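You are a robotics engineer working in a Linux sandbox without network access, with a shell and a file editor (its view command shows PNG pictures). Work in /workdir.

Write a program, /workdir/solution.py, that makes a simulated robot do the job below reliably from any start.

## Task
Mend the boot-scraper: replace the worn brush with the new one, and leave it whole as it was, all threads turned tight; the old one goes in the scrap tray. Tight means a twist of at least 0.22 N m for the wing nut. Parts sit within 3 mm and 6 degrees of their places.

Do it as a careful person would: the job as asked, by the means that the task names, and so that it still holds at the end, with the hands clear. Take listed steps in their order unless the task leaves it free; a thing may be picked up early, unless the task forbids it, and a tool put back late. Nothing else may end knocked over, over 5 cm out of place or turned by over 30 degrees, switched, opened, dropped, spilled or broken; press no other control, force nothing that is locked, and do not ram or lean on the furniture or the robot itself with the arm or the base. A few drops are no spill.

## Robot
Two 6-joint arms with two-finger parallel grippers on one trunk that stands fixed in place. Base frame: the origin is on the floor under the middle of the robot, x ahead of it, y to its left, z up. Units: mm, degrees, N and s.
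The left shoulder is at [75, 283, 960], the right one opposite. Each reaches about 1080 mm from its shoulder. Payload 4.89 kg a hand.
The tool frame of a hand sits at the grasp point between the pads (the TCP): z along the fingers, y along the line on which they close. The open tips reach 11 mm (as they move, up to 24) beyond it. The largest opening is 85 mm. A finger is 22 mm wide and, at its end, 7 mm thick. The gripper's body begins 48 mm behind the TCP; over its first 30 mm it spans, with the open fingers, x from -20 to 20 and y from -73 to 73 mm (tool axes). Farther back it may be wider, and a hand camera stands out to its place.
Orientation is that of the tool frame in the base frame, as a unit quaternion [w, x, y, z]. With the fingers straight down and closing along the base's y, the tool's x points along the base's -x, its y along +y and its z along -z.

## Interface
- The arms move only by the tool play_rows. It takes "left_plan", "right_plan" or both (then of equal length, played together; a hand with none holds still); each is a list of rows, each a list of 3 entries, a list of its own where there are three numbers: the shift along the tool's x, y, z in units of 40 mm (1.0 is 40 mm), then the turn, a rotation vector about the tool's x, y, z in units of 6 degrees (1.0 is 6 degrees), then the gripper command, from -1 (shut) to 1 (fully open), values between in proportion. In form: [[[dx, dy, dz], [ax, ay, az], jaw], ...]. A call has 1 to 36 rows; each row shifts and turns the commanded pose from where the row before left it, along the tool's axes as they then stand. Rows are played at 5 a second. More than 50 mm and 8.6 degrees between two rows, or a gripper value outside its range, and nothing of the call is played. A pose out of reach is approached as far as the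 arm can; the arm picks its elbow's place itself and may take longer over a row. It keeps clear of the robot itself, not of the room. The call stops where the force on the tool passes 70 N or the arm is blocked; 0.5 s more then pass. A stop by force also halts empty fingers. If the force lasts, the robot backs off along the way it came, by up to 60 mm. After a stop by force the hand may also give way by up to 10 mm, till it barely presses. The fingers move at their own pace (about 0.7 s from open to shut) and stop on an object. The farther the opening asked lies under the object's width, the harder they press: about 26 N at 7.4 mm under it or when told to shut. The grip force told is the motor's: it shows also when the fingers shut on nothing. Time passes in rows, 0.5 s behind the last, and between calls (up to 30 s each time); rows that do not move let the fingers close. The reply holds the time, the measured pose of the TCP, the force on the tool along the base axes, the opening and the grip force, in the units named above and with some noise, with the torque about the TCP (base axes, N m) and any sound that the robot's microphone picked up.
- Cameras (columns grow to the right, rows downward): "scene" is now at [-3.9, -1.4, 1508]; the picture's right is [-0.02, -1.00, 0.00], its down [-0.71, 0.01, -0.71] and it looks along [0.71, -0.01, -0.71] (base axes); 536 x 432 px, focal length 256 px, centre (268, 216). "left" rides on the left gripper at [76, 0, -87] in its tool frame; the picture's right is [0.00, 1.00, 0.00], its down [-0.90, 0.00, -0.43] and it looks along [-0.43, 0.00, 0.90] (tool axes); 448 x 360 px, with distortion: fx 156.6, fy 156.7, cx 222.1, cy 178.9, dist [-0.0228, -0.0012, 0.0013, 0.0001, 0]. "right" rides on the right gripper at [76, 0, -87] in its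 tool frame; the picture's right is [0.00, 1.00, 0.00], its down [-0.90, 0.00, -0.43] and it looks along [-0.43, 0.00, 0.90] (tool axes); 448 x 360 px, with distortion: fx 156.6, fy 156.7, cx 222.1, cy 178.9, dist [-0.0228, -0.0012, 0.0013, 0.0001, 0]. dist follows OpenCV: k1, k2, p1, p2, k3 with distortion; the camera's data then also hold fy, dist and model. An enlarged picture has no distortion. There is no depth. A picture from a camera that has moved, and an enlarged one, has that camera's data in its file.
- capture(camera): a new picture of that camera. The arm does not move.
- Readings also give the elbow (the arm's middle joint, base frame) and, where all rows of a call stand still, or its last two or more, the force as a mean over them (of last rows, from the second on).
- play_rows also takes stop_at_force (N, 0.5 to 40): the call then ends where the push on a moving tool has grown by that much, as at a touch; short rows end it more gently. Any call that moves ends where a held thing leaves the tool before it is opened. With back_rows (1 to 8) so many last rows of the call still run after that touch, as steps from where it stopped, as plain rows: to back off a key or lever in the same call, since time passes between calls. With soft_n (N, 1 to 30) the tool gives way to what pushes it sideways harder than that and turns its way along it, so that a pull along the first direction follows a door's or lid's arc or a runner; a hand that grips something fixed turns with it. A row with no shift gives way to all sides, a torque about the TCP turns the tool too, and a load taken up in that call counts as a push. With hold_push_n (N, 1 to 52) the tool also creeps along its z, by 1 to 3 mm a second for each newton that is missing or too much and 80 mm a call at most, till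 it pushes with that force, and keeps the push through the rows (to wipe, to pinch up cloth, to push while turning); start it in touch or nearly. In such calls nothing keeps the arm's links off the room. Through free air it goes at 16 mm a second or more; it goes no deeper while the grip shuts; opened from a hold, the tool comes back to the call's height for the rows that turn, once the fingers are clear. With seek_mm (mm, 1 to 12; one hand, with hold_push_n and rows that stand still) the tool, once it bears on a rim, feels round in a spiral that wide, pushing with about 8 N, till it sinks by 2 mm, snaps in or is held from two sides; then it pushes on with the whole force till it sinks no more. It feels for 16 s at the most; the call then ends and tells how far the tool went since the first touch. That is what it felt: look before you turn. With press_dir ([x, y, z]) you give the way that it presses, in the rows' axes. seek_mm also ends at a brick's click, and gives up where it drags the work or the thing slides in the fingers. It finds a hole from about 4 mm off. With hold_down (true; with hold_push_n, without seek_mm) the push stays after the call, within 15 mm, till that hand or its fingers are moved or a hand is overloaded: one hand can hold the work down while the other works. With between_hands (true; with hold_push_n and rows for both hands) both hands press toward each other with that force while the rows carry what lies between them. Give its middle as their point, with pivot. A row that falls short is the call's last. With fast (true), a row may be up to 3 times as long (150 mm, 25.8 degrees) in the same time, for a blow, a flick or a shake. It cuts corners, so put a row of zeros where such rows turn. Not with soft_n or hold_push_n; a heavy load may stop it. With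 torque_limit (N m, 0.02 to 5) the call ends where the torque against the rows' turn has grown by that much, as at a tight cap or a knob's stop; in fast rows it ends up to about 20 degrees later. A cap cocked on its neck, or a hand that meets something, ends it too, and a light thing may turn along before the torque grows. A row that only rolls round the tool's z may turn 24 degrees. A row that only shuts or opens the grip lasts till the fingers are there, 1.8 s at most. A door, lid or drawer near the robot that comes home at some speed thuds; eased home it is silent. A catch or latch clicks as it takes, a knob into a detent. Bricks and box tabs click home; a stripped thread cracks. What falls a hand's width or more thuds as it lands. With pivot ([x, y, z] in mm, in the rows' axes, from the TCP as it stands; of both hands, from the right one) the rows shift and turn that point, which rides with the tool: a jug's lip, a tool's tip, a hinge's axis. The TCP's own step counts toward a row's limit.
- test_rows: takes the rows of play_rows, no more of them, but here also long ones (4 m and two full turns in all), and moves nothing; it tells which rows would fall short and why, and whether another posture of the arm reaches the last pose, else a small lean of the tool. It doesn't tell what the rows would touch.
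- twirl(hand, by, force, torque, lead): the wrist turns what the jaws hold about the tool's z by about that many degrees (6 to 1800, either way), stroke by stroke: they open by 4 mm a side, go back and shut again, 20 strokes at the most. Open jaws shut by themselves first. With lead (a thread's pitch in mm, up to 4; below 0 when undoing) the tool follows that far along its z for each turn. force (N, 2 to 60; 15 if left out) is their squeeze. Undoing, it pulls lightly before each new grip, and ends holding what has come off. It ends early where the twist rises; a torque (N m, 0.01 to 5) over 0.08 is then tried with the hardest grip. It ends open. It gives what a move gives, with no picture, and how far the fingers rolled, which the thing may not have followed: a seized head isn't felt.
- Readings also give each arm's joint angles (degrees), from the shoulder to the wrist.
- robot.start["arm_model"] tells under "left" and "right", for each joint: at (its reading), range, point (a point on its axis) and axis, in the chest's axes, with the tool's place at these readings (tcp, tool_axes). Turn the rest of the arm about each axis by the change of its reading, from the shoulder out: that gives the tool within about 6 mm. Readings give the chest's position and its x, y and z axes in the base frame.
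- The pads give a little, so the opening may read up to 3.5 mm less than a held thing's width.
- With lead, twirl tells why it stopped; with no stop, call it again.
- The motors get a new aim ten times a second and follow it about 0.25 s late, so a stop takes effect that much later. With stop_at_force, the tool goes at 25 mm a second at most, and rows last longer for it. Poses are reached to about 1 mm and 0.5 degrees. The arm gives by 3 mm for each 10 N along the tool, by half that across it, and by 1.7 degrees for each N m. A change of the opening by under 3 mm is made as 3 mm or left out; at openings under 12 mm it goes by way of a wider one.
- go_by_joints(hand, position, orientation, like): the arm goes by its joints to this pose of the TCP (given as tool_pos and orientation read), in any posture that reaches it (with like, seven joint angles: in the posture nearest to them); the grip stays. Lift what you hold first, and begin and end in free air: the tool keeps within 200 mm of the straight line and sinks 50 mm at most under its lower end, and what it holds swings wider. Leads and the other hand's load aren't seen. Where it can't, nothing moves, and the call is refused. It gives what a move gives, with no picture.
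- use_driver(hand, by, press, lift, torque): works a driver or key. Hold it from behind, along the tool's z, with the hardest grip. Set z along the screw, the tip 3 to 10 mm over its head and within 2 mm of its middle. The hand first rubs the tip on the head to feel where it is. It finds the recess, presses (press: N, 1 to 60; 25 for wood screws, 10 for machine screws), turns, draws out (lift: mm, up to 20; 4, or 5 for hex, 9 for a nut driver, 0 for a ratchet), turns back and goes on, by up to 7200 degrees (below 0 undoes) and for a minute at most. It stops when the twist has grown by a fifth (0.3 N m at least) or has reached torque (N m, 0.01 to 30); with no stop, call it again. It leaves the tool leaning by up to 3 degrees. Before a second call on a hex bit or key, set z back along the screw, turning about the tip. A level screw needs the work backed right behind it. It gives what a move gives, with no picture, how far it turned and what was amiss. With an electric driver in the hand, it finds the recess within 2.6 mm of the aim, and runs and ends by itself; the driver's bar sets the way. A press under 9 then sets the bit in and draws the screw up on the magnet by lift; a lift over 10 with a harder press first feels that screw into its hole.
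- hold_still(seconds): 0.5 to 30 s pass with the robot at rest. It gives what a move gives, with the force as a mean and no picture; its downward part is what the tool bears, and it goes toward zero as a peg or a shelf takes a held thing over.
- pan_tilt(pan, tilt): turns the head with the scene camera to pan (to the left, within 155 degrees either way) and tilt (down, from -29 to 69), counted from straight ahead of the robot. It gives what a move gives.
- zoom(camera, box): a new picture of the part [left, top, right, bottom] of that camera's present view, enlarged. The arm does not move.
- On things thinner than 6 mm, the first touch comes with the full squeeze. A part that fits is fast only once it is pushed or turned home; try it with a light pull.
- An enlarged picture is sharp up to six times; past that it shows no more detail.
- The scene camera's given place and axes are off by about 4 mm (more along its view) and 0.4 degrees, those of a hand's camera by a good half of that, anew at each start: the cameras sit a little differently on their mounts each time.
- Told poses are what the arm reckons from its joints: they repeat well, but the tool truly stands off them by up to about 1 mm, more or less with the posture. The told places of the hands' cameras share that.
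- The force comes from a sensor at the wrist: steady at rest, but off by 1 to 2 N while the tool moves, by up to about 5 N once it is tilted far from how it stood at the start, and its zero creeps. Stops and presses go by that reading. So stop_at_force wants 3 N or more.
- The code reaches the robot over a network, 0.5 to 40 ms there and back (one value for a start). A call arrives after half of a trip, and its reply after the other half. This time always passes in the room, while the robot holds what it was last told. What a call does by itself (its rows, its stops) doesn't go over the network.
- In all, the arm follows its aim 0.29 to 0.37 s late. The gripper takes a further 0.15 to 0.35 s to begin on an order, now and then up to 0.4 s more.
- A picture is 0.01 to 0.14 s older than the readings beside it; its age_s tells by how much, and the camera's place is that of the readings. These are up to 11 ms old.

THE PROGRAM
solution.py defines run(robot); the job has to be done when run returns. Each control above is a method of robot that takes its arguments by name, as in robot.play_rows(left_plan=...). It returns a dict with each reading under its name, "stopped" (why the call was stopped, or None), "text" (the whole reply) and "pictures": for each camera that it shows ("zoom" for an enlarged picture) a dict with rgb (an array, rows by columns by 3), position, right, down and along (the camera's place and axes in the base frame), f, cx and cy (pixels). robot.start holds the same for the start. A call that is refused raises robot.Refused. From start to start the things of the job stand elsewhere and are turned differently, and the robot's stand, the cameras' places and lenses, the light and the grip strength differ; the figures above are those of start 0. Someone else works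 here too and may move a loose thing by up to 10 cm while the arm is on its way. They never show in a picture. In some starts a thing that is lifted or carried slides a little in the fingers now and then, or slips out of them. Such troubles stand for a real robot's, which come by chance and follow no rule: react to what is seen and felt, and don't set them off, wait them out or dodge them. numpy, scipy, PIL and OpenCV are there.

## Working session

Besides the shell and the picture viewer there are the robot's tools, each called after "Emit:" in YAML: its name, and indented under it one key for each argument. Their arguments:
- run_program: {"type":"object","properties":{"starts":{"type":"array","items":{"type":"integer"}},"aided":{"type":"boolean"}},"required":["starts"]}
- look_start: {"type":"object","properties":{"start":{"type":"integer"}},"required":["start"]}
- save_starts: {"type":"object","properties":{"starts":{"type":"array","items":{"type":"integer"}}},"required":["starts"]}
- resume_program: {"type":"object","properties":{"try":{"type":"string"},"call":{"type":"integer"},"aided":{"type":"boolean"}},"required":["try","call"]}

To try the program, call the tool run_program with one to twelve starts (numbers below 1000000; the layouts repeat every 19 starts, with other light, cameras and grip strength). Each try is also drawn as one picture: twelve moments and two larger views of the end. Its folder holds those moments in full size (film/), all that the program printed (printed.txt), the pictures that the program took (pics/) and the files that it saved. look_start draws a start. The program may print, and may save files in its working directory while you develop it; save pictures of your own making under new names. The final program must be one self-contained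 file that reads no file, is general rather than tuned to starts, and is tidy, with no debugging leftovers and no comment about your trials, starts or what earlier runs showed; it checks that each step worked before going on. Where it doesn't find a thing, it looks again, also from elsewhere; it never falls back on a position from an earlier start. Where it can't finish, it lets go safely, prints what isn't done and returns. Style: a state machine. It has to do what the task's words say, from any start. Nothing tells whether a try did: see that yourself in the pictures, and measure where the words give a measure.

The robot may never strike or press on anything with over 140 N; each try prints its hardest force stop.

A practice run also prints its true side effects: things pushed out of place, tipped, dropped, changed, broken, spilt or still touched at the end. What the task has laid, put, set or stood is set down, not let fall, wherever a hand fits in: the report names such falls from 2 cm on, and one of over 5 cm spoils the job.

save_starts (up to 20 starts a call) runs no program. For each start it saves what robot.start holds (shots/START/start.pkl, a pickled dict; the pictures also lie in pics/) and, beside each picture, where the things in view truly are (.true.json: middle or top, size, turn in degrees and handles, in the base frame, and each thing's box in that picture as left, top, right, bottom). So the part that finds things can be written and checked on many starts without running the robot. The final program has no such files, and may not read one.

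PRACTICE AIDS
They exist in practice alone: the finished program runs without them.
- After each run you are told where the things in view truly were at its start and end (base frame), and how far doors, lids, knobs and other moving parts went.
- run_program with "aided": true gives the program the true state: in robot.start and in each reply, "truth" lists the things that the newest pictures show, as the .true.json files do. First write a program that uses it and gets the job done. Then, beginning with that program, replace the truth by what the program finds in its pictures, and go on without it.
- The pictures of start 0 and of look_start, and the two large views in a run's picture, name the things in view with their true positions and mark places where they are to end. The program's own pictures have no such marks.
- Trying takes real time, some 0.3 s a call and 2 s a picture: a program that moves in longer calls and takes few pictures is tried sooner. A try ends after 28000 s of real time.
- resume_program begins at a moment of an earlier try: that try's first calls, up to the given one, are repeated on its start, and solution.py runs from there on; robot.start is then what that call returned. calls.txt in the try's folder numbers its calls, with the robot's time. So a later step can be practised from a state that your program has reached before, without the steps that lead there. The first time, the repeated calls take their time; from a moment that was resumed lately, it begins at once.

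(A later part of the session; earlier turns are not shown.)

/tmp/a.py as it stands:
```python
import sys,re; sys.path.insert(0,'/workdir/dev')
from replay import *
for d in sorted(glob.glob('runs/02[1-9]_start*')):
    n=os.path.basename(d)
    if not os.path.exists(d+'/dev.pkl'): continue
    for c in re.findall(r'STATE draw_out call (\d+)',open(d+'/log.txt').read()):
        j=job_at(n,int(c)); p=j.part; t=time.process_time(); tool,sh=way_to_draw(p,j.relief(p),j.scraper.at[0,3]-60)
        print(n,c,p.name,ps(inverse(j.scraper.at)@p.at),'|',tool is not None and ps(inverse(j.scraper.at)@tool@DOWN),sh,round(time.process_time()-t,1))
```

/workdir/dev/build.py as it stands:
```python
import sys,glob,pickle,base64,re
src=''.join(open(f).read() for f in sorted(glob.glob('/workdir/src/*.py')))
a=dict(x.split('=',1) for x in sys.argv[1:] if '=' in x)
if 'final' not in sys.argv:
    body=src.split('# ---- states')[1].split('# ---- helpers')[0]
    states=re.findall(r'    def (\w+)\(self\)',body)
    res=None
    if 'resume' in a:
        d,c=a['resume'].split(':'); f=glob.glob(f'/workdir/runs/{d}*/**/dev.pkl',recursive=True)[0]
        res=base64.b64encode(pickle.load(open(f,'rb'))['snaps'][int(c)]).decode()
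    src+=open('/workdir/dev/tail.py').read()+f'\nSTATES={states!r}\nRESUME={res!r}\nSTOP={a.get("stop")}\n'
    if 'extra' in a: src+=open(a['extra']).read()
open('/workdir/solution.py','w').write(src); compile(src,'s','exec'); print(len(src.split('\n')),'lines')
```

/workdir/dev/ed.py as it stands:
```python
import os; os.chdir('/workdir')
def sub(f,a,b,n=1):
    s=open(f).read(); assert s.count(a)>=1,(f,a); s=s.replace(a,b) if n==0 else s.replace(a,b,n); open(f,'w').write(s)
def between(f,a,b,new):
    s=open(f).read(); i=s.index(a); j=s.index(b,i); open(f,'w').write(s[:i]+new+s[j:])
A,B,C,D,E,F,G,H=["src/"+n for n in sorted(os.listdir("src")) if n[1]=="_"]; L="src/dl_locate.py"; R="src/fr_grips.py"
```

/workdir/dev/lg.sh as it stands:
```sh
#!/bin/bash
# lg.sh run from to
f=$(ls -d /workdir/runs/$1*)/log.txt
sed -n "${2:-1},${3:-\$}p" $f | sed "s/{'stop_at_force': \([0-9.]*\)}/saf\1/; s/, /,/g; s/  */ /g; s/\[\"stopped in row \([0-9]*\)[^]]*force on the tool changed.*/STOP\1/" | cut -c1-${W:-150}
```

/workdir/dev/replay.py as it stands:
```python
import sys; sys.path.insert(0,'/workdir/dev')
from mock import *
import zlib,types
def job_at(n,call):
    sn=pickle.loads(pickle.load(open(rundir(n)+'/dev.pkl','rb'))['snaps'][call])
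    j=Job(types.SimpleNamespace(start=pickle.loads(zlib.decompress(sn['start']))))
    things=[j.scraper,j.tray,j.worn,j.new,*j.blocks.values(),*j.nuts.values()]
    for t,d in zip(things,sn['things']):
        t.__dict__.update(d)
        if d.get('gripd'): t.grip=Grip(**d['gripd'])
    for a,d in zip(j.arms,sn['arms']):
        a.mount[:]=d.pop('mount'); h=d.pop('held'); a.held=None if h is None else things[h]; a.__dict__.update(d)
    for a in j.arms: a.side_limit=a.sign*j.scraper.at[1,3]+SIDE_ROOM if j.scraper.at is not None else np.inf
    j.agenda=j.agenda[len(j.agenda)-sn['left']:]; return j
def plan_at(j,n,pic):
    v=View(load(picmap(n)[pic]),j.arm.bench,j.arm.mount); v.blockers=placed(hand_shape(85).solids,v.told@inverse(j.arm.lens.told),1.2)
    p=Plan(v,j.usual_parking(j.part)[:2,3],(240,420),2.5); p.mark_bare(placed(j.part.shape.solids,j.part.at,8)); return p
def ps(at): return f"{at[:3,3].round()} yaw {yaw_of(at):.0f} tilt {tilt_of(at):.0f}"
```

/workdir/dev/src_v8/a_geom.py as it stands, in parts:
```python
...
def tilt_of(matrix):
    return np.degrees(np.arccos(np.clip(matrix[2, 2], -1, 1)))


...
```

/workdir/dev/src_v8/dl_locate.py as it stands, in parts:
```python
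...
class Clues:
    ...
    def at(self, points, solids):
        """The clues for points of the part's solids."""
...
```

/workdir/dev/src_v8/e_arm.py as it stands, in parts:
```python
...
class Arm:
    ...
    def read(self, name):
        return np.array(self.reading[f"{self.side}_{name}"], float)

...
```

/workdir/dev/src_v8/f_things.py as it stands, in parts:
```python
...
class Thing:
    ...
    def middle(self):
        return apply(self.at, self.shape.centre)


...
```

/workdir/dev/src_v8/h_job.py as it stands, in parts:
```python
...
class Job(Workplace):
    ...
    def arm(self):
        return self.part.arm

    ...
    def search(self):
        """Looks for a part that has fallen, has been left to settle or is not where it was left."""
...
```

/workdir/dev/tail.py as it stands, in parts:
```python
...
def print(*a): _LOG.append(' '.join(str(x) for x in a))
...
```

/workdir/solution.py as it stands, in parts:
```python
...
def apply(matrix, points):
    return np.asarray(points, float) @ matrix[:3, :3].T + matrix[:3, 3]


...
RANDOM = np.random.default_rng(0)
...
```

Emit:
run_program:
  starts: [63,64,66,67,68,69,70,72,73,74,75,78]

```text
start 63: the program ran to its end; ended at 1658 s after 900 calls; force stops 0; side effects: none; picture: runs/033_start63/film.png
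truly, at the start (base frame, mm): new brush middle [811.0, -440.0, 761.0], turned -164.0 degrees; side brush middle [785.0, -7.0, 805.0], turned -90.0 degrees; side brush middle [785.0, -193.0, 805.0], turned 90.0 degrees; wing nut middle [785.0, 5.0, 851.0], turned -90.0 degrees; wing nut middle [785.0, -205.0, 851.0], turned -90.0 degrees; worn brush middle [785.0, -100.0, 773.0], turned -90.0 degrees; boots scrap top [805.0, 200.0, 744.0], turned 0.0 degrees; boot-scraper base middle [772.0, -100.0, 793.0], turned -90.0 degrees
truly, at the end (base frame, mm): new brush middle [786.0, -100.0, 773.0], turned 90.0 degrees; side brush middle [784.0, -5.0, 805.0], turned -90.0 degrees; side brush middle [787.0, -192.0, 805.0], turned 90.0 degrees; wing nut middle [784.0, 6.0, 851.0], turned 112.0 degrees; wing nut middle [786.0, -204.0, 851.0], turned -68.0 degrees; worn brush middle [809.0, 200.0, 765.0], turned 0.0 degrees; boots scrap top [805.0, 200.0, 744.0], turned 0.0 degrees
lay_down: the right wing nut left the fingers
lay_down: the right side brush left the fingers
lay_down: the worn brush left the fingers
put_on: the right side brush left the fingers
The left wing nut is tight: 0.46 N m.
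put_on: the right wing nut left the fingers
The right wing nut is tight: 0.42 N m.
Done: the new brush is in, both wing nuts are tight and the worn brush is in the scrap tray.

start 64: the program ran to its end; ended at 1453 s after 829 calls; force stops 0; side effects: none; picture: runs/033_start64/film.png
truly, at the start (base frame, mm): new brush middle [699.0, -292.0, 761.0], turned -92.0 degrees; side brush middle [685.0, 93.0, 805.0], turned -90.0 degrees; side brush middle [685.0, -93.0, 805.0], turned 90.0 degrees; wing nut middle [685.0, 105.0, 851.0], turned -90.0 degrees; wing nut middle [685.0, -105.0, 851.0], turned -90.0 degrees; worn brush middle [685.0, 0.0, 773.0], turned -90.0 degrees; boots scrap top [705.0, 300.0, 744.0], turned 0.0 degrees; scrap tray middle [705.0, 300.0, 755.0], turned 0.0 degrees; boot-scraper base middle [672.0, 0.0, 793.0], turned -90.0 degrees
truly, at the end (base frame, mm): new brush middle [687.0, 0.0, 773.0], turned -90.0 degrees; side brush middle [686.0, 93.0, 805.0], turned -90.0 degrees; side brush middle [688.0, -94.0, 805.0], turned 90.0 degrees; wing nut middle [686.0, 105.0, 851.0], turned 113.0 degrees; wing nut middle [687.0, -105.0, 851.0], turned 111.0 degrees; worn brush middle [708.0, 299.0, 765.0], turned -179.0 degrees; boots scrap top [705.0, 301.0, 744.0], turned 0.0 degrees; scrap tray middle [705.0, 301.0, 755.0], turned 0.0 degrees
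pick_up: the fingers met something beside the new brush
put_on: the new brush left the fingers
put_on: the right side brush left the fingers
put_on: the left side brush left the fingers
put_on: the left wing nut left the fingers
The left wing nut is tight: 0.41 N m.
put_on: the right wing nut left the fingers
The right wing nut is tight: 0.43 N m.
Done: the new brush is in, both wing nuts are tight and the worn brush is in the scrap tray.

start 66: the program ran to its end; ended at 1682 s after 921 calls; force stops 0; side effects: none; picture: runs/033_start66/film.png
truly, at the start (base frame, mm): new brush middle [806.0, -295.0, 761.0], turned -7.0 degrees; side brush middle [735.0, 93.0, 805.0], turned -90.0 degrees; side brush middle [735.0, -93.0, 805.0], turned 90.0 degrees; wing nut middle [735.0, 105.0, 851.0], turned -90.0 degrees; wing nut middle [735.0, -105.0, 851.0], turned -90.0 degrees; worn brush middle [735.0, 0.0, 773.0], turned -90.0 degrees; boots scrap top [755.0, 300.0, 744.0], turned 0.0 degrees; scrap tray middle [755.0, 300.0, 755.0], turned 0.0 degrees; boot-scraper base middle [722.0, 0.0, 793.0], turned -90.0 degrees
truly, at the end (base frame, mm): new brush middle [736.0, 0.0, 773.0], turned -91.0 degrees; side brush middle [737.0, 92.0, 805.0], turned -91.0 degrees; side brush middle [734.0, -94.0, 805.0], turned 89.0 degrees; wing nut middle [736.0, 104.0, 851.0], turned -67.0 degrees; wing nut middle [734.0, -106.0, 851.0], turned 111.0 degrees; worn brush middle [758.0, 301.0, 765.0], turned 0.0 degrees; boots scrap top [755.0, 302.0, 744.0], turned 0.0 degrees; scrap tray middle [755.0, 302.0, 755.0], turned 0.0 degrees
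lay_down: the right wing nut left the fingers
lay_down: the right side brush left the fingers
lay_down: the left side brush left the fingers
lay_down: the worn brush left the fingers
slide_down: the new brush left the fingers
The left wing nut is tight: 0.45 N m.
put_on: the right wing nut left the fingers
The right wing nut is tight: 0.41 N m.
Done: the new brush is in, both wing nuts are tight and the worn brush is in the scrap tray.

start 67: the program ran to its end; ended at 735 s after 423 calls; force stops 0; side effects: boots side1 on the floor; picture: runs/033_start67/film.png
truly, at the start (base frame, mm): new brush middle [744.0, -397.0, 761.0], turned -29.0 degrees; side brush middle [785.0, 43.0, 805.0], turned -90.0 degrees; side brush middle [785.0, -143.0, 805.0], turned 90.0 degrees; wing nut middle [785.0, 55.0, 851.0], turned -90.0 degrees; wing nut middle [785.0, -155.0, 851.0], turned -90.0 degrees; worn brush middle [785.0, -50.0, 773.0], turned -90.0 degrees; boots scrap top [805.0, 250.0, 744.0], turned 0.0 degrees; boot-scraper base middle [772.0, -50.0, 793.0], turned -90.0 degrees
truly, at the end (base frame, mm): new brush middle [786.0, -50.0, 773.0], turned -90.0 degrees; side brush middle [785.0, 137.0, 775.0], turned -90.0 degrees; side brush middle [279.0, -399.0, 27.0], turned 107.0 degrees; wing nut middle [715.0, 150.0, 751.0], turned 0.0 degrees; wing nut middle [718.0, -250.0, 751.0], turned 0.0 degrees; worn brush middle [806.0, 254.0, 765.0], turned 180.0 degrees; boots scrap top [805.0, 250.0, 744.0], turned 0.0 degrees
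lay_down: the left side brush left the fingers
put_on: the new brush left the fingers
put_on: the right side brush left the fingers
The right side brush is not to be found.
Not done: right side brush to the seat; left side brush to the seat; left wing nut to the seat; right wing nut to the seat

start 68: the program ran to its end; ended at 1480 s after 817 calls; force stops 0; side effects: none; picture: runs/033_start68/film.png
truly, at the start (base frame, mm): new brush middle [882.0, -254.0, 761.0], turned -150.0 degrees; side brush middle [835.0, 193.0, 805.0], turned -90.0 degrees; side brush middle [835.0, 7.0, 805.0], turned 90.0 degrees; wing nut middle [835.0, 205.0, 851.0], turned -90.0 degrees; wing nut middle [835.0, -5.0, 851.0], turned -90.0 degrees; worn brush middle [835.0, 100.0, 773.0], turned -90.0 degrees; boots scrap top [855.0, 400.0, 744.0], turned 0.0 degrees
truly, at the end (base frame, mm): new brush middle [838.0, 100.0, 773.0], turned 89.0 degrees; side brush middle [839.0, 194.0, 805.0], turned -91.0 degrees; side brush middle [836.0, 8.0, 805.0], turned 89.0 degrees; wing nut middle [839.0, 206.0, 851.0], turned -69.0 degrees; wing nut middle [836.0, -4.0, 851.0], turned -74.0 degrees; worn brush middle [858.0, 400.0, 765.0], turned -180.0 degrees; boots scrap top [855.0, 400.0, 744.0], turned 0.0 degrees
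lay_down: the left wing nut left the fingers
lay_down: the left side brush left the fingers
lay_down: the worn brush left the fingers
put_on: the new brush left the fingers
put_on: the left side brush left the fingers
put_on: the left wing nut left the fingers
The left wing nut is tight: 0.51 N m.
The right wing nut is tight: 0.51 N m.
Done: the new brush is in, both wing nuts are tight and the worn brush is in the scrap tray.

start 69: the program ran to its end; ended at 1546 s after 825 calls; force stops 0; side effects: none; picture: runs/033_start69/film.png
truly, at the start (base frame, mm): new brush middle [641.0, -440.0, 761.0], turned -147.0 degrees; side brush middle [685.0, 43.0, 805.0], turned -90.0 degrees; side brush middle [685.0, -143.0, 805.0], turned 90.0 degrees; wing nut middle [685.0, 55.0, 851.0], turned -90.0 degrees; wing nut middle [685.0, -155.0, 851.0], turned -90.0 degrees; worn brush middle [685.0, -50.0, 773.0], turned -90.0 degrees; boots scrap top [705.0, 250.0, 744.0], turned 0.0 degrees; scrap tray middle [705.0, 250.0, 755.0], turned 0.0 degrees; boot-scraper base middle [672.0, -50.0, 793.0], turned -90.0 degrees
truly, at the end (base frame, mm): new brush middle [687.0, -49.0, 773.0], turned 89.0 degrees; side brush middle [688.0, 45.0, 805.0], turned -91.0 degrees; side brush middle [686.0, -142.0, 805.0], turned 88.0 degrees; wing nut middle [688.0, 56.0, 851.0], turned -89.0 degrees; wing nut middle [685.0, -154.0, 851.0], turned -145.0 degrees; worn brush middle [706.0, 254.0, 765.0], turned 180.0 degrees; boots scrap top [705.0, 250.0, 744.0], turned 0.0 degrees; scrap tray middle [705.0, 250.0, 755.0], turned 0.0 degrees
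lay_down: the left wing nut left the fingers
lay_down: the right wing nut left the fingers
put_on: the new brush left the fingers
put_on: the right side brush left the fingers
slide_down: the left side brush left the fingers
The left wing nut is tight: 0.53 N m.
The right wing nut is tight: 0.56 N m.
Done: the new brush is in, both wing nuts are tight and the worn brush is in the scrap tray.

start 70: the program ran to its end; ended at 1652 s after 914 calls; force stops 0; side effects: none; picture: runs/033_start70/film.png
truly, at the start (base frame, mm): new brush middle [730.0, -194.0, 761.0], turned -92.0 degrees; side brush middle [735.0, 193.0, 805.0], turned -90.0 degrees; side brush middle [735.0, 7.0, 805.0], turned 90.0 degrees; wing nut middle [735.0, 205.0, 851.0], turned -90.0 degrees; wing nut middle [735.0, -5.0, 851.0], turned -90.0 degrees; worn brush middle [735.0, 100.0, 773.0], turned -90.0 degrees; boots scrap top [755.0, 400.0, 744.0], turned 0.0 degrees; scrap tray middle [755.0, 400.0, 755.0], turned 0.0 degrees
truly, at the end (base frame, mm): new brush middle [736.0, 99.0, 773.0], turned -90.0 degrees; side brush middle [736.0, 193.0, 805.0], turned -90.0 degrees; side brush middle [735.0, 6.0, 805.0], turned 90.0 degrees; wing nut middle [736.0, 205.0, 851.0], turned 105.0 degrees; wing nut middle [735.0, -5.0, 851.0], turned 106.0 degrees; worn brush middle [756.0, 398.0, 765.0], turned -180.0 degrees; boots scrap top [755.0, 400.0, 744.0], turned 0.0 degrees; scrap tray middle [755.0, 400.0, 755.0], turned 0.0 degrees
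lay_down: the right wing nut left the fingers
lay_down: the left side brush left the fingers
put_on: the new brush left the fingers
set_right: the new brush left the fingers
put_on: the new brush left the fingers
pick_up: the fingers met something beside the left side brush
put_on: the left side brush left the fingers
The left wing nut is tight: 0.48 N m.
put_on: the right wing nut left the fingers
The right wing nut is tight: 0.51 N m.
Done: the new brush is in, both wing nuts are tight and the worn brush is in the scrap tray.

start 72: the program ran to its end; ended at 1258 s after 704 calls; force stops 0; side effects: none; picture: runs/033_start72/film.png
truly, at the start (base frame, mm): new brush middle [821.0, -299.0, 761.0], turned 84.0 degrees; side brush middle [785.0, 93.0, 805.0], turned -90.0 degrees; side brush middle [785.0, -93.0, 805.0], turned 90.0 degrees; wing nut middle [785.0, 105.0, 851.0], turned -90.0 degrees; wing nut middle [785.0, -105.0, 851.0], turned -90.0 degrees; worn brush middle [785.0, 0.0, 773.0], turned -90.0 degrees; boots scrap top [805.0, 300.0, 744.0], turned 0.0 degrees
truly, at the end (base frame, mm): new brush middle [786.0, 1.0, 773.0], turned 90.0 degrees; side brush middle [785.0, 94.0, 805.0], turned -90.0 degrees; side brush middle [786.0, -92.0, 805.0], turned 90.0 degrees; wing nut middle [784.0, 106.0, 851.0], turned -69.0 degrees; wing nut middle [786.0, -104.0, 851.0], turned -99.0 degrees; worn brush middle [807.0, 303.0, 765.0], turned -180.0 degrees; boots scrap top [805.0, 300.0, 744.0], turned 0.0 degrees
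lay_down: the left wing nut left the fingers
lay_down: the right wing nut left the fingers
lay_down: the left side brush left the fingers
put_on: the new brush left the fingers
put_on: the left side brush left the fingers
The left wing nut is tight: 0.43 N m.
The right wing nut is tight: 0.41 N m.
Done: the new brush is in, both wing nuts are tight and the worn brush is in the scrap tray.

start 73: the program ran to its end; ended at 1639 s after 906 calls; force stops 0; side effects: none; picture: runs/033_start73/film.png
truly, at the start (base frame, mm): new brush middle [772.0, -332.0, 761.0], turned 178.0 degrees; side brush middle [785.0, -7.0, 805.0], turned -90.0 degrees; side brush middle [785.0, -193.0, 805.0], turned 90.0 degrees; wing nut middle [785.0, 5.0, 851.0], turned -90.0 degrees; wing nut middle [785.0, -205.0, 851.0], turned -90.0 degrees; worn brush middle [785.0, -100.0, 773.0], turned -90.0 degrees; boots scrap top [805.0, 200.0, 744.0], turned 0.0 degrees; scrap tray middle [805.0, 200.0, 755.0], turned 0.0 degrees
truly, at the end (base frame, mm): new brush middle [787.0, -100.0, 773.0], turned 91.0 degrees; side brush middle [786.0, -6.0, 805.0], turned -89.0 degrees; side brush middle [788.0, -193.0, 805.0], turned 91.0 degrees; wing nut middle [786.0, 6.0, 851.0], turned -70.0 degrees; wing nut middle [788.0, -204.0, 851.0], turned 113.0 degrees; worn brush middle [808.0, 201.0, 765.0], turned 179.0 degrees; boots scrap top [805.0, 201.0, 744.0], turned 0.0 degrees
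lay_down: the right wing nut left the fingers
pick_up: the usual grip on the right wing nut cannot be taken
lay_down: the left side brush left the fingers
set_right: the left side brush left the fingers
lay_down: the worn brush left the fingers
put_on: the right side brush left the fingers
The left wing nut is tight: 0.45 N m.
put_on: the right wing nut left the fingers
The right wing nut is tight: 0.46 N m.
Done: the new brush is in, both wing nuts are tight and the worn brush is in the scrap tray.

start 74: the program ran to its end; ended at 1683 s after 871 calls; force stops 0; side effects: none; picture: runs/033_start74/film.png
truly, at the start (base frame, mm): new brush middle [865.0, -232.0, 761.0], turned -159.0 degrees; side brush middle [785.0, 93.0, 805.0], turned -90.0 degrees; side brush middle [785.0, -93.0, 805.0], turned 90.0 degrees; wing nut middle [785.0, 105.0, 851.0], turned -90.0 degrees; wing nut middle [785.0, -105.0, 851.0], turned -90.0 degrees; worn brush middle [785.0, 0.0, 773.0], turned -90.0 degrees; boots scrap top [805.0, 300.0, 744.0], turned 0.0 degrees; scrap tray middle [805.0, 300.0, 755.0], turned 0.0 degrees
truly, at the end (base frame, mm): new brush middle [787.0, 2.0, 773.0], turned 91.0 degrees; side brush middle [786.0, 94.0, 805.0], turned -90.0 degrees; side brush middle [787.0, -92.0, 805.0], turned 91.0 degrees; wing nut middle [786.0, 106.0, 851.0], turned -86.0 degrees; wing nut middle [787.0, -104.0, 851.0], turned 109.0 degrees; worn brush middle [807.0, 304.0, 765.0], turned 180.0 degrees; boots scrap top [805.0, 302.0, 744.0], turned 0.0 degrees
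lay_down: the right wing nut left the fingers
lay_down: the left side brush left the fingers
put_on: the new brush left the fingers
put_on: the left side brush left the fingers
put_on: the left wing nut left the fingers
The left wing nut is tight: 0.48 N m.
The right wing nut is tight: 0.53 N m.
Done: the new brush is in, both wing nuts are tight and the worn brush is in the scrap tray.

start 75: the program ran to its end; ended at 1943 s after 1041 calls; force stops 0; side effects: none; picture: runs/033_start75/film.png
truly, at the start (base frame, mm): new brush middle [811.0, -298.0, 761.0], turned -100.0 degrees; side brush middle [835.0, 93.0, 805.0], turned -90.0 degrees; side brush middle [835.0, -93.0, 805.0], turned 90.0 degrees; wing nut middle [835.0, 105.0, 851.0], turned -90.0 degrees; wing nut middle [835.0, -105.0, 851.0], turned -90.0 degrees; worn brush middle [835.0, 0.0, 773.0], turned -90.0 degrees; boots scrap top [855.0, 300.0, 744.0], turned 0.0 degrees; boot-scraper base middle [822.0, 0.0, 793.0], turned -90.0 degrees
truly, at the end (base frame, mm): new brush middle [837.0, 2.0, 773.0], turned 90.0 degrees; side brush middle [838.0, 95.0, 805.0], turned -91.0 degrees; side brush middle [837.0, -92.0, 805.0], turned 90.0 degrees; wing nut middle [838.0, 106.0, 851.0], turned 112.0 degrees; wing nut middle [836.0, -104.0, 851.0], turned 95.0 degrees; worn brush middle [857.0, 302.0, 765.0], turned -179.0 degrees; boots scrap top [854.0, 304.0, 744.0], turned -1.0 degrees
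lay_down: the right wing nut left the fingers
put_on: the new brush left the fingers
put_on: the right side brush left the fingers
set_right: the right side brush left the fingers
put_on: the right side brush left the fingers
take_anyhow: the fingers did not get the right side brush
put_on: the left side brush left the fingers
put_on: the left wing nut left the fingers
The left wing nut is tight: 0.41 N m.
The right wing nut is tight: 0.45 N m.
Done: the new brush is in, both wing nuts are tight and the worn brush is in the scrap tray.

start 78: the program ran to its end; ended at 1677 s after 889 calls; force stops 0; side effects: none; picture: runs/033_start78/film.png
truly, at the start (base frame, mm): new brush middle [755.0, -522.0, 761.0], turned -99.0 degrees; side brush middle [735.0, -7.0, 805.0], turned -90.0 degrees; side brush middle [735.0, -193.0, 805.0], turned 90.0 degrees; wing nut middle [735.0, 5.0, 851.0], turned -90.0 degrees; wing nut middle [735.0, -205.0, 851.0], turned -90.0 degrees; worn brush middle [735.0, -100.0, 773.0], turned -90.0 degrees; boots scrap top [755.0, 200.0, 744.0], turned 0.0 degrees; scrap tray middle [755.0, 200.0, 755.0], turned 0.0 degrees; boot-scraper base middle [722.0, -100.0, 793.0], turned -90.0 degrees
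truly, at the end (base frame, mm): new brush middle [738.0, -99.0, 773.0], turned -90.0 degrees; side brush middle [738.0, -6.0, 805.0], turned -90.0 degrees; side brush middle [736.0, -192.0, 805.0], turned 90.0 degrees; wing nut middle [737.0, 6.0, 851.0], turned -127.0 degrees; wing nut middle [737.0, -204.0, 851.0], turned 109.0 degrees; worn brush middle [756.0, 201.0, 765.0], turned 180.0 degrees; boots scrap top [755.0, 200.0, 744.0], turned 0.0 degrees; scrap tray middle [755.0, 200.0, 755.0], turned 0.0 degrees
lay_down: the right side brush left the fingers
lay_down: the worn brush left the fingers
put_on: the left side brush left the fingers
put_on: the left wing nut left the fingers
The left wing nut is tight: 0.50 N m.
put_on: the right wing nut left the fingers
The right wing nut is tight: 0.56 N m.
Done: the new brush is in, both wing nuts are tight and the worn brush is in the scrap tray.
```

```bash
cd /workdir; python3 - <<'EOF'
import re,glob,os,sys
sys.path.insert(0,'dev')
from replay import *
rows=[]
for d in sorted(glob.glob('runs/02[1-8]_start*')+glob.glob('runs/033_*')):
    if not os.path.exists(d+'/dev.pkl'): continue
    n=os.path.basename(d); L=open(d+'/log.txt').read()
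    for m in re.finditer(r"^DROP \('(\w+ side brush)', '(\w+)'\) at \[(.*?)\]",L,re.M):
        rest=L[m.end():]; s=re.search(r'STATE search call (\d+)',rest); e=re.search(r'STATE (\w+) call (\d+)',rest[s.end():])
        j=job_at(n,int(e[2])); p=[q for q in j.parts if q.name==m[1]][0]; o=j.scraper.at[:3,3]; sg=np.array([1,p.arm.sign,1])
        rows.append((tuple(((np.array(m[3].split(),float)-o)*sg).round().astype(int).tolist()),m[2],n,e[1],((p.middle()-o)*sg).round().astype(int).tolist(),round(tilt_of(p.at))))
for r in sorted(rows,key=lambda r:r[0][1]):
    if r[0][2]>70: print(*r)
print(len(rows),max(abs(r[4][0]) for r in rows if r[0][2]<=70))
EOF
for r in 033_start64 033_start70; do L=$(grep -n "met something beside" runs/$r/log.txt | head -1 | cut -d: -f1); W=150 dev/lg.sh $r $((L-5)) $((L)); grep "^FIT" <(sed -n "$((L)),$((L+30))p" runs/$r/log.txt) | tail -2 | cut -c1-120; done
```

```text
(1, 105, 111) bench 022_start22 choose [0, 94, 65] 0
(0, 105, 110) bench 023_start32 choose [1, 94, 66] 1
(0, 105, 109) bench 028_start58 choose [0, 93, 65] 0
(1, 105, 108) seat 033_start69 choose [0, 93, 65] 0
(0, 106, 114) seat 023_start31 choose [11, 42, 86] 90
(0, 107, 114) seat 033_start69 choose [-2, 93, 66] 1
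(-1, 108, 115) seat 028_start50 choose [-145, 77, 35] 0
(0, 111, 114) seat 022_start24 choose [-1, 100, 143] 0
(1, 113, 115) seat 028_start59 choose [0, 101, 142] 0
(0, 116, 114) seat 033_start67 give_up [0, 105, 149] 0
(0, 118, 114) seat 033_start63 choose [205, 256, 28] 90
(0, 127, 114) seat 033_start74 choose [175, 195, 32] 89
(-1, 128, 114) seat 033_start78 choose [-14, 182, 38] 101
(0, 132, 114) bench 022_start24 choose [39, 188, 32] 90
(0, 136, 115) seat 026_start62 choose [11, 196, 32] 90
(2, 137, 114) bench 021_start20 choose [-25, 363, 32] 89
(0, 137, 115) bench 033_start73 choose [20, 182, 38] 100
(0, 139, 115) seat 033_start68 choose [47, 188, 33] 90
(0, 150, 115) bench 023_start32 choose [34, 176, 33] 100
(0, 153, 114) seat 028_start49 choose [8, 289, 35] 180
(-1, 155, 114) bench 021_start21 choose [-27, 213, 49] 65
(-1, 155, 114) bench 023_start28 choose [79, 175, 27] 90
(0, 160, 115) bench 023_start28 choose [-15, 224, 32] 89
(0, 162, 115) bench 033_start78 choose [75, 200, 27] 90
(0, 164, 114) seat 028_start48 choose [-60, 180, 33] 101
(-1, 172, 115) seat 028_start52 choose [26, 329, 27] 90
(0, 174, 115) seat 033_start75 choose [58, 186, 32] 89
(1, 176, 114) bench 033_start66 choose [13, 189, 32] 91
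(1, 177, 114) bench 033_start74 choose [52, 179, 27] 90
(0, 179, 115) seat 028_start46 give_up [-1, 168, 150] 0
(0, 191, 102) seat 022_start23 choose [0, 182, 35] 0
(-1, 192, 97) seat 021_start18 choose [111, 176, 28] 90
(1, 192, 82) bench 022_start27 choose [-98, 199, 28] 90
(0, 192, 82) bench 023_start31 choose [-9, 255, 32] 90
(0, 192, 88) seat 023_start33 choose [-81, 205, 28] 90
(1, 192, 79) bench 028_start51 choose [1, 184, 54] 0
(1, 192, 79) seat 033_start64 choose [6, 211, 46] 57
(0, 192, 78) bench 033_start66 choose [-5, 211, 46] 58
(0, 193, 98) seat 022_start25 choose [100, 174, 28] 90
(0, 193, 71) seat 022_start26 choose [0, 184, 35] 0
(-1, 193, 88) bench 028_start47 choose [50, 206, 35] 0
(0, 193, 114) bench 033_start68 choose [-4, 183, 35] 0
(0, 193, 73) seat 033_start72 choose [2, 189, 35] 0
70 161
FIT pic299 gold q0.96 [ 698.99 -292.17 0. ] yaw 88.2 tilt 0.0 
 #300 t506.4 r n2 p[699.3,-292.4,897.0] y-92.1 l0.2 F[0.0,0.3,-0.9] T[-0.05,0.03,-0.02] w85.1 
 #301 t507.6 r n1 p[699.2,-292.3,895.9] y-92.1 l0.2 F[0.0,-0.2,-1.1] T[0.03,0.02,-0.02] w66.4 
 #302 t509.1 r n5 p[699.3,-292.5,811.7] y-92.1 l0.2 F[0.1,-0.2,0.5] T[0.04,0.02,0.01] w66.4 
 #303 t510.9 r n10 saf10.0 p[699.9,-292.5,798.3] y-91.6 l0.5 F[-0.2,0.3,2.5] T[0.0,-0.05,0.01] w66.8 STOP6
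pick_up: the fingers met something beside the new brush
FIT pic315 gold q0.41 [ 761.95 -340.3    20.69] yaw -91.7 tilt 90.7  mount [-2.05  1.98 -2.77 -0.02 -0.07  0.16]
FIT pic315 gold q0.38 [ 760.74 -340.2    25.54] yaw -93.7 tilt 92.5  mount [-2.05  1.98 -2.77 -0.02 -0.07  0.16]
FIT pic589 block q0.88 [732.65 296.79 0. ] yaw -90.1 tilt 0.0 
 #590 t1036.6 l n2 p[732.3,296.8,869.1] y-89.9 l0.1 F[0.0,0.8,0.8] T[-0.1,-0.01,0.0] w85.2 
 #591 t1037.8 l n1 p[732.3,296.8,869.1] y-90.4 l0.1 F[-0.4,0.8,0.6] T[-0.11,-0.05,0.0] w70.3 
 #592 t1039.0 l n3 p[732.7,296.8,840.7] y-90.4 l0.1 F[-0.1,0.7,0.8] T[-0.1,-0.02,0.0] w70.3 
 #593 t1040.8 l n9 saf10.0 p[733.6,296.6,824.8] y-90.4 l0.3 F[-1.5,0.6,1.5] T[-0.13,-0.1,-0.02] w70.3 STOP6
pick_up: the fingers met something beside the left side brush
FIT pic605 block q0.21 [842.54 307.36  57.3 ] yaw -89.8 tilt 111.5  mount [ 1.69  0.06 -0.14 -0.12  0.03 -0.25]
FIT pic605 block q0.15 [842.26 316.61  26.21] yaw -77.4 tilt 71.6  mount [ 1.69  0.06 -0.14 -0.12  0.03 -0.25]
```

```bash
cd /workdir && python3 dev/build.py final && awk 'length>120{print FILENAME": "FNR}' solution.py; python3 - <<'EOF'
import ast,re,collections
src=open('/workdir/solution.py').read(); t=ast.parse(src)
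names=collections.Counter(re.findall(r'[A-Za-z_]\w*',src))
defs=[n.name for n in ast.walk(t) if isinstance(n,(ast.FunctionDef,ast.ClassDef))]
defs+=[x.id for n in t.body if isinstance(n,ast.Assign) for tg in n.targets for x in ast.walk(tg) if isinstance(x,ast.Name)]
print('unused',[d for d in defs if names[d]<2 and not d.startswith('__')])
for f in ast.walk(t):
    if isinstance(f,ast.FunctionDef):
        st={x.id for x in ast.walk(f) if isinstance(x,ast.Name) and isinstance(x.ctx,ast.Store)}|{a.arg for a in f.args.args}
        ld={x.id for x in ast.walk(f) if isinstance(x,ast.Name) and isinstance(x.ctx,ast.Load)}
        if st-ld-{'_','self'}: print(f.name,st-ld)
EOF
grep -n "open(\|pickle\|truth\|debug\|TODO\|trial\b\|earlier" solution.py; grep -n "#" solution.py | grep -v "# ----" | cut -c1-135 | head -40; sed -n '/^def tips_behind/,/^# ------/p' solution.py
```

```text
2138 lines
unused []
466:            trial, mount = axes @ nudge(values) @ local, values[6:] if len(mount_spread) else None
467:            return np.concatenate([((view.pixels(apply(trial, points), mount) - goals) * normals).sum(1) / width
17:BENCH_HEIGHT = 740.0        # nominal; each hand measures it by touch
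23:STUD_SHOULDER = 96.2        # where the thread gives way to the thicker shank
560:# Log red over green, log blue over green and log brightness, each against the bench: middles, spreads.
571:GLINT = ((0.27, -0.42, 0.55), (0.09, 0.17, 0.28))      # of brass that mirrors the light
763:WRIST_TURN = 165.0          # either way from the arm's plane
764:MOST_FOLD = 36.0            # of the fingers out of that plane, toward the forearm
765:TRAVEL_HEIGHT = 150.0       # of an empty hand over the scraper
766:WAY_OUT = 70.0              # of the open fingers from a part
767:MOST_SLIDE = 35.0           # of a part between the fingers, before it falls
814:    # reach
876:    # rows
931:    # moves
996:    # camera
1032:    width: float            # between the pads
1033:    opening: float          # of the fingers round it
1034:    grip_height: float      # of the tool over its foot
1036:    hover: float            # of the tool over the grip, for a look
1037:    press: float            # that tells that it has come down
1038:    leans: tuple            # of the tool, to gain reach
1039:    parking: tuple          # its place by the scraper, on the side of positive y
1040:    room: float             # of bare bench that it needs all round
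1041:    pinches: tuple          # makeshift grips: a point between the pads, the axis across them, the width
1042:    rests: tuple            # stable attitudes, upright first: what points up, and from how far off it settles
1059:RELEASE = 18.0              # by which the fingers open to let a part go, at the most
1089:        self.hand_yaw = {NUT: 90, BLOCK: -90 * stud, BRUSH: 90 * arm.sign}[kind]     # over the seat
1109:STROKE = 35.0               # by which a part is drawn out
1110:PAD_SPOTS = sorted(itertools.product((19, 13, 9, 6, 4, 2.5), (0, -5, 5, -8, 8)),      # from the tip and the middle
1226:FOUND = 0.65                # of edges and colours together
1289:    # rough places
1337:    # lost parts
1380:    # close looks
1519:TIGHT = 0.38                # N m; well over the least that counts as tight
1520:GATE = 192.0                # from the scraper's middle, along the line of the studs
1522:SIDE_ROOM = 780.0           # for the arms, from the scraper's middle: little more than the bench
1523:TRIES = 14                  # for each step of the agenda
1553:            except Exception as trouble:        # whatever it is, the hands have to be got clear
def tips_behind(points, way, lean, yaw, relief):
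    """The shut hand on the bench just behind a small part's points, as it is to go that way."""
    middle = points.mean(0)
    for aside in (0, 5, -5, 10, -10):
        spot = middle + (((points - middle) @ way).min() - 14) * way + aside * np.cross(way, UP)
        spot[2] = relief.highest(spot, 12) + 2 + abs(lean) / 5
        if spot[2] < middle[2]:
            yield pose(spot, (0, lean, 0)) @ hand_pose(fingertip_reach(0), yaw)


def tips_on_top(points, way, lean, yaw, _):
    """The shut hand on top of a part's points, at their middle or farther that way."""
    for ahead in (0, 5, 10, 15):
        tool = pose(points.mean(0) + ahead * way, (0, lean, 0)) @ hand_pose(0, yaw)
        local = apply(inverse(tool), points)
        under = gap(local * (1, 1, 0), hand_shape(0).solids[::2]) < 0
        if under.any():
            yield tool @ pose((0, 0, local[under, 2].min() - fingertip_reach(0)))


def way_to_draw(part, relief, middle_x):
    """The shut hand at the part, and a shift that takes both into the open and toward `middle_x`."""
    arm, points = part.arm, apply(part.at, part.shape.points)
    middle, sunk = points.mean(0), min(relief.clearance(points).min(), 0)
    around = middle + np.concatenate([(part.shape.radius + more) * SPOKES for more in (5, 15, 25, 35)])
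    ways = sorted((way for way in SPOKES
                   if all(relief.clearance(points + far * way).min() > sunk - 2 for far in (10, 20, STROKE))),
                  key=lambda way: (relief.clearance(around + STROKE * way) < -0.5 * middle[2]).sum()
                  + 0.4 * max(abs(middle[0] + STROKE * way[0] - middle_x), 60) + RANDOM.uniform(0, 4))
    yaws = sorted(range(-90, 91, 15), key=lambda yaw: RANDOM.random())
    methods = [tips_behind] * (part.kind is NUT) + [tips_on_top]
    for tips, lean, way, yaw in itertools.product(methods, (0, -10, -20), ways[:6], yaws):
        for tool in tips(points, way, lean, yaw, relief):
            if all(arm.reaches(at) and arm.fits(at, 0, relief) for at in (tool, shifted(tool, *STROKE * way))):
                return tool, STROKE * way
    return None, None


# ---------------------------------------------------------------- seeing where things are
```

```bash
cd /workdir && python3 - <<'EOF'
import sys; sys.path.insert(0,'dev')
from ed import *
sub(C,'trial, mount = axes','moved, mount = axes'); sub(C,'apply(trial, points)','apply(moved, points)')
sub(R,'yaws = sorted(range(-90, 91, 15), key=lambda yaw: RANDOM.random())','yaws = RANDOM.permutation(np.arange(-90, 91, 15))')
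EOF
OMP_NUM_THREADS=1 python3 /tmp/a.py | grep nut | tail -3; python3 dev/build.py final && cp solution.py dev/final_034.py && md5sum solution.py && tail -5 solution.py
```

```text
027_start55 134 left wing nut [-34. 173.  13.] yaw 28 tilt 120 | [  6. 171.  26.] yaw -90 tilt 0 [-35.   0.   0.] 0.0
028_start59 614 left wing nut [122. -22.  27.] yaw 31 tilt 135 | [133. -12.  29.] yaw -0 tilt 20 [-33.81  -9.06   0.  ] 0.1
028_start59 633 left wing nut [123. -15.  22.] yaw 153 tilt 119 | [134.  24.  28.] yaw -75 tilt 10 [-24.75 -24.75   0.  ] 0.1
2138 lines
7b481ceac3b7e895f14b9bf43bc01752  solution.py


def run(robot):
    job = Job(robot)
    job.run(job.survey)
```

Emit:
run_program:
  starts: [114,115,116,117,118,119,120,121,122]

```text
start 114: the program ran to its end; ended at 1020 s after 557 calls; force stops 0; side effects: none; picture: runs/034_start114/film.png
truly, at the start (base frame, mm): new brush middle [709.0, -288.0, 761.0], turned 103.0 degrees; side brush middle [785.0, 193.0, 805.0], turned -90.0 degrees; side brush middle [785.0, 7.0, 805.0], turned 90.0 degrees; wing nut middle [785.0, 205.0, 851.0], turned -90.0 degrees; worn brush middle [785.0, 100.0, 773.0], turned -90.0 degrees; boots scrap top [805.0, 400.0, 744.0], turned 0.0 degrees; boot-scraper base middle [772.0, 100.0, 793.0], turned -90.0 degrees
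truly, at the end (base frame, mm): new brush middle [786.0, 100.0, 773.0], turned 89.0 degrees; side brush middle [786.0, 194.0, 805.0], turned -90.0 degrees; side brush middle [786.0, 6.0, 805.0], turned 89.0 degrees; wing nut middle [787.0, 205.0, 851.0], turned -66.0 degrees; wing nut middle [785.0, -5.0, 851.0], turned 111.0 degrees; worn brush middle [807.0, 401.0, 765.0], turned -179.0 degrees; boots scrap top [805.0, 400.0, 744.0], turned 0.0 degrees
The left wing nut is tight: 0.39 N m.
The right wing nut is tight: 0.49 N m.
Done: the new brush is in, both wing nuts are tight and the worn brush is in the scrap tray.

start 115: the program ran to its end; ended at 1033 s after 579 calls; force stops 0; side effects: none; picture: runs/034_start115/film.png
truly, at the start (base frame, mm): new brush middle [894.0, -306.0, 761.0], turned 91.0 degrees; side brush middle [785.0, 43.0, 805.0], turned -90.0 degrees; side brush middle [785.0, -143.0, 805.0], turned 90.0 degrees; wing nut middle [785.0, 55.0, 851.0], turned -90.0 degrees; wing nut middle [785.0, -155.0, 851.0], turned -90.0 degrees; worn brush middle [785.0, -50.0, 773.0], turned -90.0 degrees; boots scrap top [805.0, 250.0, 744.0], turned 0.0 degrees; boot-scraper base middle [772.0, -50.0, 793.0], turned -90.0 degrees; scrap tray middle [805.0, 250.0, 755.0], turned 0.0 degrees
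truly, at the end (base frame, mm): new brush middle [787.0, -50.0, 773.0], turned 90.0 degrees; side brush middle [788.0, 44.0, 805.0], turned -90.0 degrees; side brush middle [785.0, -143.0, 805.0], turned 90.0 degrees; wing nut middle [787.0, 55.0, 851.0], turned 112.0 degrees; wing nut middle [785.0, -155.0, 851.0], turned -65.0 degrees; worn brush middle [806.0, 250.0, 765.0], turned 179.0 degrees; boots scrap top [805.0, 250.0, 744.0], turned 0.0 degrees
pick_up: the left wing nut is not where it was left
The left wing nut is tight: 0.42 N m.
The right wing nut is tight: 0.39 N m.
Done: the new brush is in, both wing nuts are tight and the worn brush is in the scrap tray.

start 116: the program ran to its end; ended at 1075 s after 594 calls; force stops 0; side effects: none; picture: runs/034_start116/film.png
truly, at the start (base frame, mm): new brush middle [755.0, -522.0, 761.0], turned -99.0 degrees; side brush middle [735.0, -7.0, 805.0], turned -90.0 degrees; side brush middle [735.0, -193.0, 805.0], turned 90.0 degrees; wing nut middle [735.0, 5.0, 851.0], turned -90.0 degrees; wing nut middle [735.0, -205.0, 851.0], turned -90.0 degrees; worn brush middle [735.0, -100.0, 773.0], turned -90.0 degrees; boots scrap top [755.0, 200.0, 744.0], turned 0.0 degrees; scrap tray middle [755.0, 200.0, 755.0], turned 0.0 degrees; boot-scraper base middle [722.0, -100.0, 793.0], turned -90.0 degrees
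truly, at the end (base frame, mm): new brush middle [737.0, -100.0, 773.0], turned -90.0 degrees; side brush middle [738.0, -7.0, 805.0], turned -90.0 degrees; side brush middle [737.0, -193.0, 805.0], turned 90.0 degrees; wing nut middle [737.0, 6.0, 851.0], turned -74.0 degrees; wing nut middle [737.0, -204.0, 851.0], turned 110.0 degrees; worn brush middle [758.0, 198.0, 765.0], turned -180.0 degrees; boots scrap top [755.0, 200.0, 744.0], turned 0.0 degrees; scrap tray middle [755.0, 200.0, 755.0], turned 0.0 degrees
pick_up: the fingers did not get the new brush
The left wing nut is tight: 0.46 N m.
The right wing nut is tight: 0.53 N m.
Done: the new brush is in, both wing nuts are tight and the worn brush is in the scrap tray.

start 117: the program ran to its end; ended at 1387 s after 700 calls; force stops 0; side effects: none; picture: runs/034_start117/film.png
truly, at the start (base frame, mm): new brush middle [883.0, -195.0, 761.0], turned 176.0 degrees; side brush middle [885.0, 143.0, 805.0], turned -90.0 degrees; side brush middle [885.0, -43.0, 805.0], turned 90.0 degrees; wing nut middle [885.0, 155.0, 851.0], turned -90.0 degrees; wing nut middle [885.0, -55.0, 851.0], turned -90.0 degrees; worn brush middle [885.0, 50.0, 773.0], turned -90.0 degrees; boots scrap top [905.0, 350.0, 744.0], turned 0.0 degrees
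truly, at the end (base frame, mm): new brush middle [885.0, 49.0, 773.0], turned 90.0 degrees; side brush middle [885.0, 144.0, 805.0], turned -90.0 degrees; side brush middle [885.0, -43.0, 805.0], turned 90.0 degrees; wing nut middle [885.0, 155.0, 851.0], turned -69.0 degrees; wing nut middle [885.0, -55.0, 851.0], turned 111.0 degrees; worn brush middle [907.0, 352.0, 765.0], turned -180.0 degrees; boots scrap top [905.0, 350.0, 744.0], turned 0.0 degrees
pick_up: the worn brush left the fingers
take_anyhow: the new brush is not where it was left
put_on: something is in the way of the new brush
recover: the new brush cannot be made out between the fingers
set_right: something is in the way of the new brush
The left wing nut is tight: 0.47 N m.
The right wing nut is tight: 0.49 N m.
Done: the new brush is in, both wing nuts are tight and the worn brush is in the scrap tray.

start 118: the program ran to its end; ended at 1018 s after 559 calls; force stops 0; side effects: none; picture: runs/034_start118/film.png
truly, at the start (base frame, mm): new brush middle [721.0, -276.0, 761.0], turned 24.0 degrees; side brush middle [685.0, 93.0, 805.0], turned -90.0 degrees; side brush middle [685.0, -93.0, 805.0], turned 90.0 degrees; wing nut middle [685.0, 105.0, 851.0], turned -90.0 degrees; wing nut middle [685.0, -105.0, 851.0], turned -90.0 degrees; worn brush middle [685.0, 0.0, 773.0], turned -90.0 degrees; boots scrap top [705.0, 300.0, 744.0], turned 0.0 degrees; boot-scraper base middle [672.0, 0.0, 793.0], turned -90.0 degrees; scrap tray middle [705.0, 300.0, 755.0], turned 0.0 degrees
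truly, at the end (base frame, mm): new brush middle [688.0, 1.0, 773.0], turned -91.0 degrees; side brush middle [690.0, 96.0, 805.0], turned -91.0 degrees; side brush middle [687.0, -92.0, 805.0], turned 89.0 degrees; wing nut middle [689.0, 107.0, 851.0], turned 111.0 degrees; wing nut middle [686.0, -103.0, 851.0], turned -75.0 degrees; worn brush middle [706.0, 300.0, 765.0], turned 180.0 degrees; boots scrap top [705.0, 300.0, 744.0], turned 0.0 degrees; scrap tray middle [705.0, 300.0, 755.0], turned 0.0 degrees
The left wing nut is tight: 0.43 N m.
The right wing nut is tight: 0.47 N m.
Done: the new brush is in, both wing nuts are tight and the worn brush is in the scrap tray.

start 119: the program ran to its end; ended at 1074 s after 562 calls; force stops 0; side effects: none; picture: runs/034_start119/film.png
truly, at the start (base frame, mm): new brush middle [692.0, -373.0, 761.0], turned -13.0 degrees; side brush middle [735.0, -7.0, 805.0], turned -90.0 degrees; side brush middle [735.0, -193.0, 805.0], turned 90.0 degrees; wing nut middle [735.0, 5.0, 851.0], turned -90.0 degrees; wing nut middle [735.0, -205.0, 851.0], turned -90.0 degrees; worn brush middle [735.0, -100.0, 773.0], turned -90.0 degrees; boots scrap top [755.0, 200.0, 744.0], turned 0.0 degrees; scrap tray middle [755.0, 200.0, 755.0], turned 0.0 degrees
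truly, at the end (base frame, mm): new brush middle [736.0, -101.0, 773.0], turned -91.0 degrees; side brush middle [738.0, -8.0, 805.0], turned -91.0 degrees; side brush middle [736.0, -194.0, 805.0], turned 89.0 degrees; wing nut middle [737.0, 3.0, 851.0], turned 113.0 degrees; wing nut middle [735.0, -207.0, 851.0], turned 68.0 degrees; worn brush middle [756.0, 203.0, 765.0], turned -180.0 degrees; boots scrap top [755.0, 200.0, 744.0], turned 0.0 degrees; scrap tray middle [755.0, 200.0, 755.0], turned 0.0 degrees
lay_down: the right wing nut left the fingers
The left wing nut is tight: 0.41 N m.
The right wing nut is tight: 0.56 N m.
Done: the new brush is in, both wing nuts are tight and the worn brush is in the scrap tray.

start 120: the program ran to its end; ended at 1064 s after 559 calls; force stops 0; side effects: none; picture: runs/034_start120/film.png
truly, at the start (base frame, mm): new brush middle [811.0, -440.0, 761.0], turned -164.0 degrees; side brush middle [785.0, -7.0, 805.0], turned -90.0 degrees; side brush middle [785.0, -193.0, 805.0], turned 90.0 degrees; wing nut middle [785.0, 5.0, 851.0], turned -90.0 degrees; wing nut middle [785.0, -205.0, 851.0], turned -90.0 degrees; worn brush middle [785.0, -100.0, 773.0], turned -90.0 degrees; boots scrap top [805.0, 200.0, 744.0], turned 0.0 degrees; boot-scraper base middle [772.0, -100.0, 793.0], turned -90.0 degrees; scrap tray middle [805.0, 200.0, 755.0], turned 0.0 degrees
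truly, at the end (base frame, mm): new brush middle [785.0, -101.0, 773.0], turned 90.0 degrees; side brush middle [786.0, -6.0, 805.0], turned -90.0 degrees; side brush middle [785.0, -194.0, 805.0], turned 90.0 degrees; wing nut middle [785.0, 5.0, 851.0], turned 111.0 degrees; wing nut middle [785.0, -205.0, 851.0], turned 114.0 degrees; worn brush middle [807.0, 204.0, 765.0], turned -180.0 degrees; boots scrap top [805.0, 200.0, 744.0], turned 0.0 degrees
The left wing nut is tight: 0.45 N m.
The right wing nut is tight: 0.43 N m.
Done: the new brush is in, both wing nuts are tight and the worn brush is in the scrap tray.

start 121: the program ran to its end; ended at 1093 s after 589 calls; force stops 0; side effects: none; picture: runs/034_start121/film.png
truly, at the start (base frame, mm): new brush middle [699.0, -292.0, 761.0], turned -92.0 degrees; side brush middle [685.0, 93.0, 805.0], turned -90.0 degrees; side brush middle [685.0, -93.0, 805.0], turned 90.0 degrees; wing nut middle [685.0, 105.0, 851.0], turned -90.0 degrees; wing nut middle [685.0, -105.0, 851.0], turned -90.0 degrees; worn brush middle [685.0, 0.0, 773.0], turned -90.0 degrees; boots scrap top [705.0, 300.0, 744.0], turned 0.0 degrees; scrap tray middle [705.0, 300.0, 755.0], turned 0.0 degrees; boot-scraper base middle [672.0, 0.0, 793.0], turned -90.0 degrees
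truly, at the end (base frame, mm): new brush middle [686.0, -1.0, 773.0], turned -89.0 degrees; side brush middle [684.0, 94.0, 805.0], turned -89.0 degrees; side brush middle [686.0, -94.0, 805.0], turned 91.0 degrees; wing nut middle [684.0, 105.0, 851.0], turned -71.0 degrees; wing nut middle [686.0, -105.0, 851.0], turned 115.0 degrees; worn brush middle [707.0, 304.0, 765.0], turned 180.0 degrees; boots scrap top [705.0, 300.0, 744.0], turned 0.0 degrees; scrap tray middle [705.0, 300.0, 755.0], turned 0.0 degrees
pick_up: the fingers met something beside the new brush
The left wing nut is tight: 0.47 N m.
The right wing nut is tight: 0.45 N m.
Done: the new brush is in, both wing nuts are tight and the worn brush is in the scrap tray.

start 122: the program ran to its end; ended at 1099 s after 591 calls; force stops 0; side effects: none; picture: runs/034_start122/film.png
truly, at the start (base frame, mm): new brush middle [768.0, -334.0, 761.0], turned -128.0 degrees; side brush middle [785.0, 43.0, 805.0], turned -90.0 degrees; side brush middle [785.0, -143.0, 805.0], turned 90.0 degrees; wing nut middle [785.0, 55.0, 851.0], turned -90.0 degrees; wing nut middle [785.0, -155.0, 851.0], turned -90.0 degrees; worn brush middle [785.0, -50.0, 773.0], turned -90.0 degrees; boots scrap top [805.0, 250.0, 744.0], turned 0.0 degrees; scrap tray middle [805.0, 250.0, 755.0], turned 0.0 degrees
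truly, at the end (base frame, mm): new brush middle [785.0, -50.0, 773.0], turned 90.0 degrees; side brush middle [786.0, 43.0, 805.0], turned -90.0 degrees; side brush middle [784.0, -144.0, 805.0], turned 90.0 degrees; wing nut middle [785.0, 55.0, 851.0], turned 107.0 degrees; wing nut middle [784.0, -155.0, 851.0], turned 113.0 degrees; worn brush middle [808.0, 253.0, 765.0], turned 180.0 degrees; boots scrap top [805.0, 250.0, 744.0], turned 0.0 degrees
The left wing nut is tight: 0.52 N m.
The right wing nut is tight: 0.46 N m.
Done: the new brush is in, both wing nuts are tight and the worn brush is in the scrap tray.
```

```bash
cd /workdir && md5sum solution.py dev/final_034.py
```

```text
7b481ceac3b7e895f14b9bf43bc01752  solution.py
7b481ceac3b7e895f14b9bf43bc01752  dev/final_034.py
```

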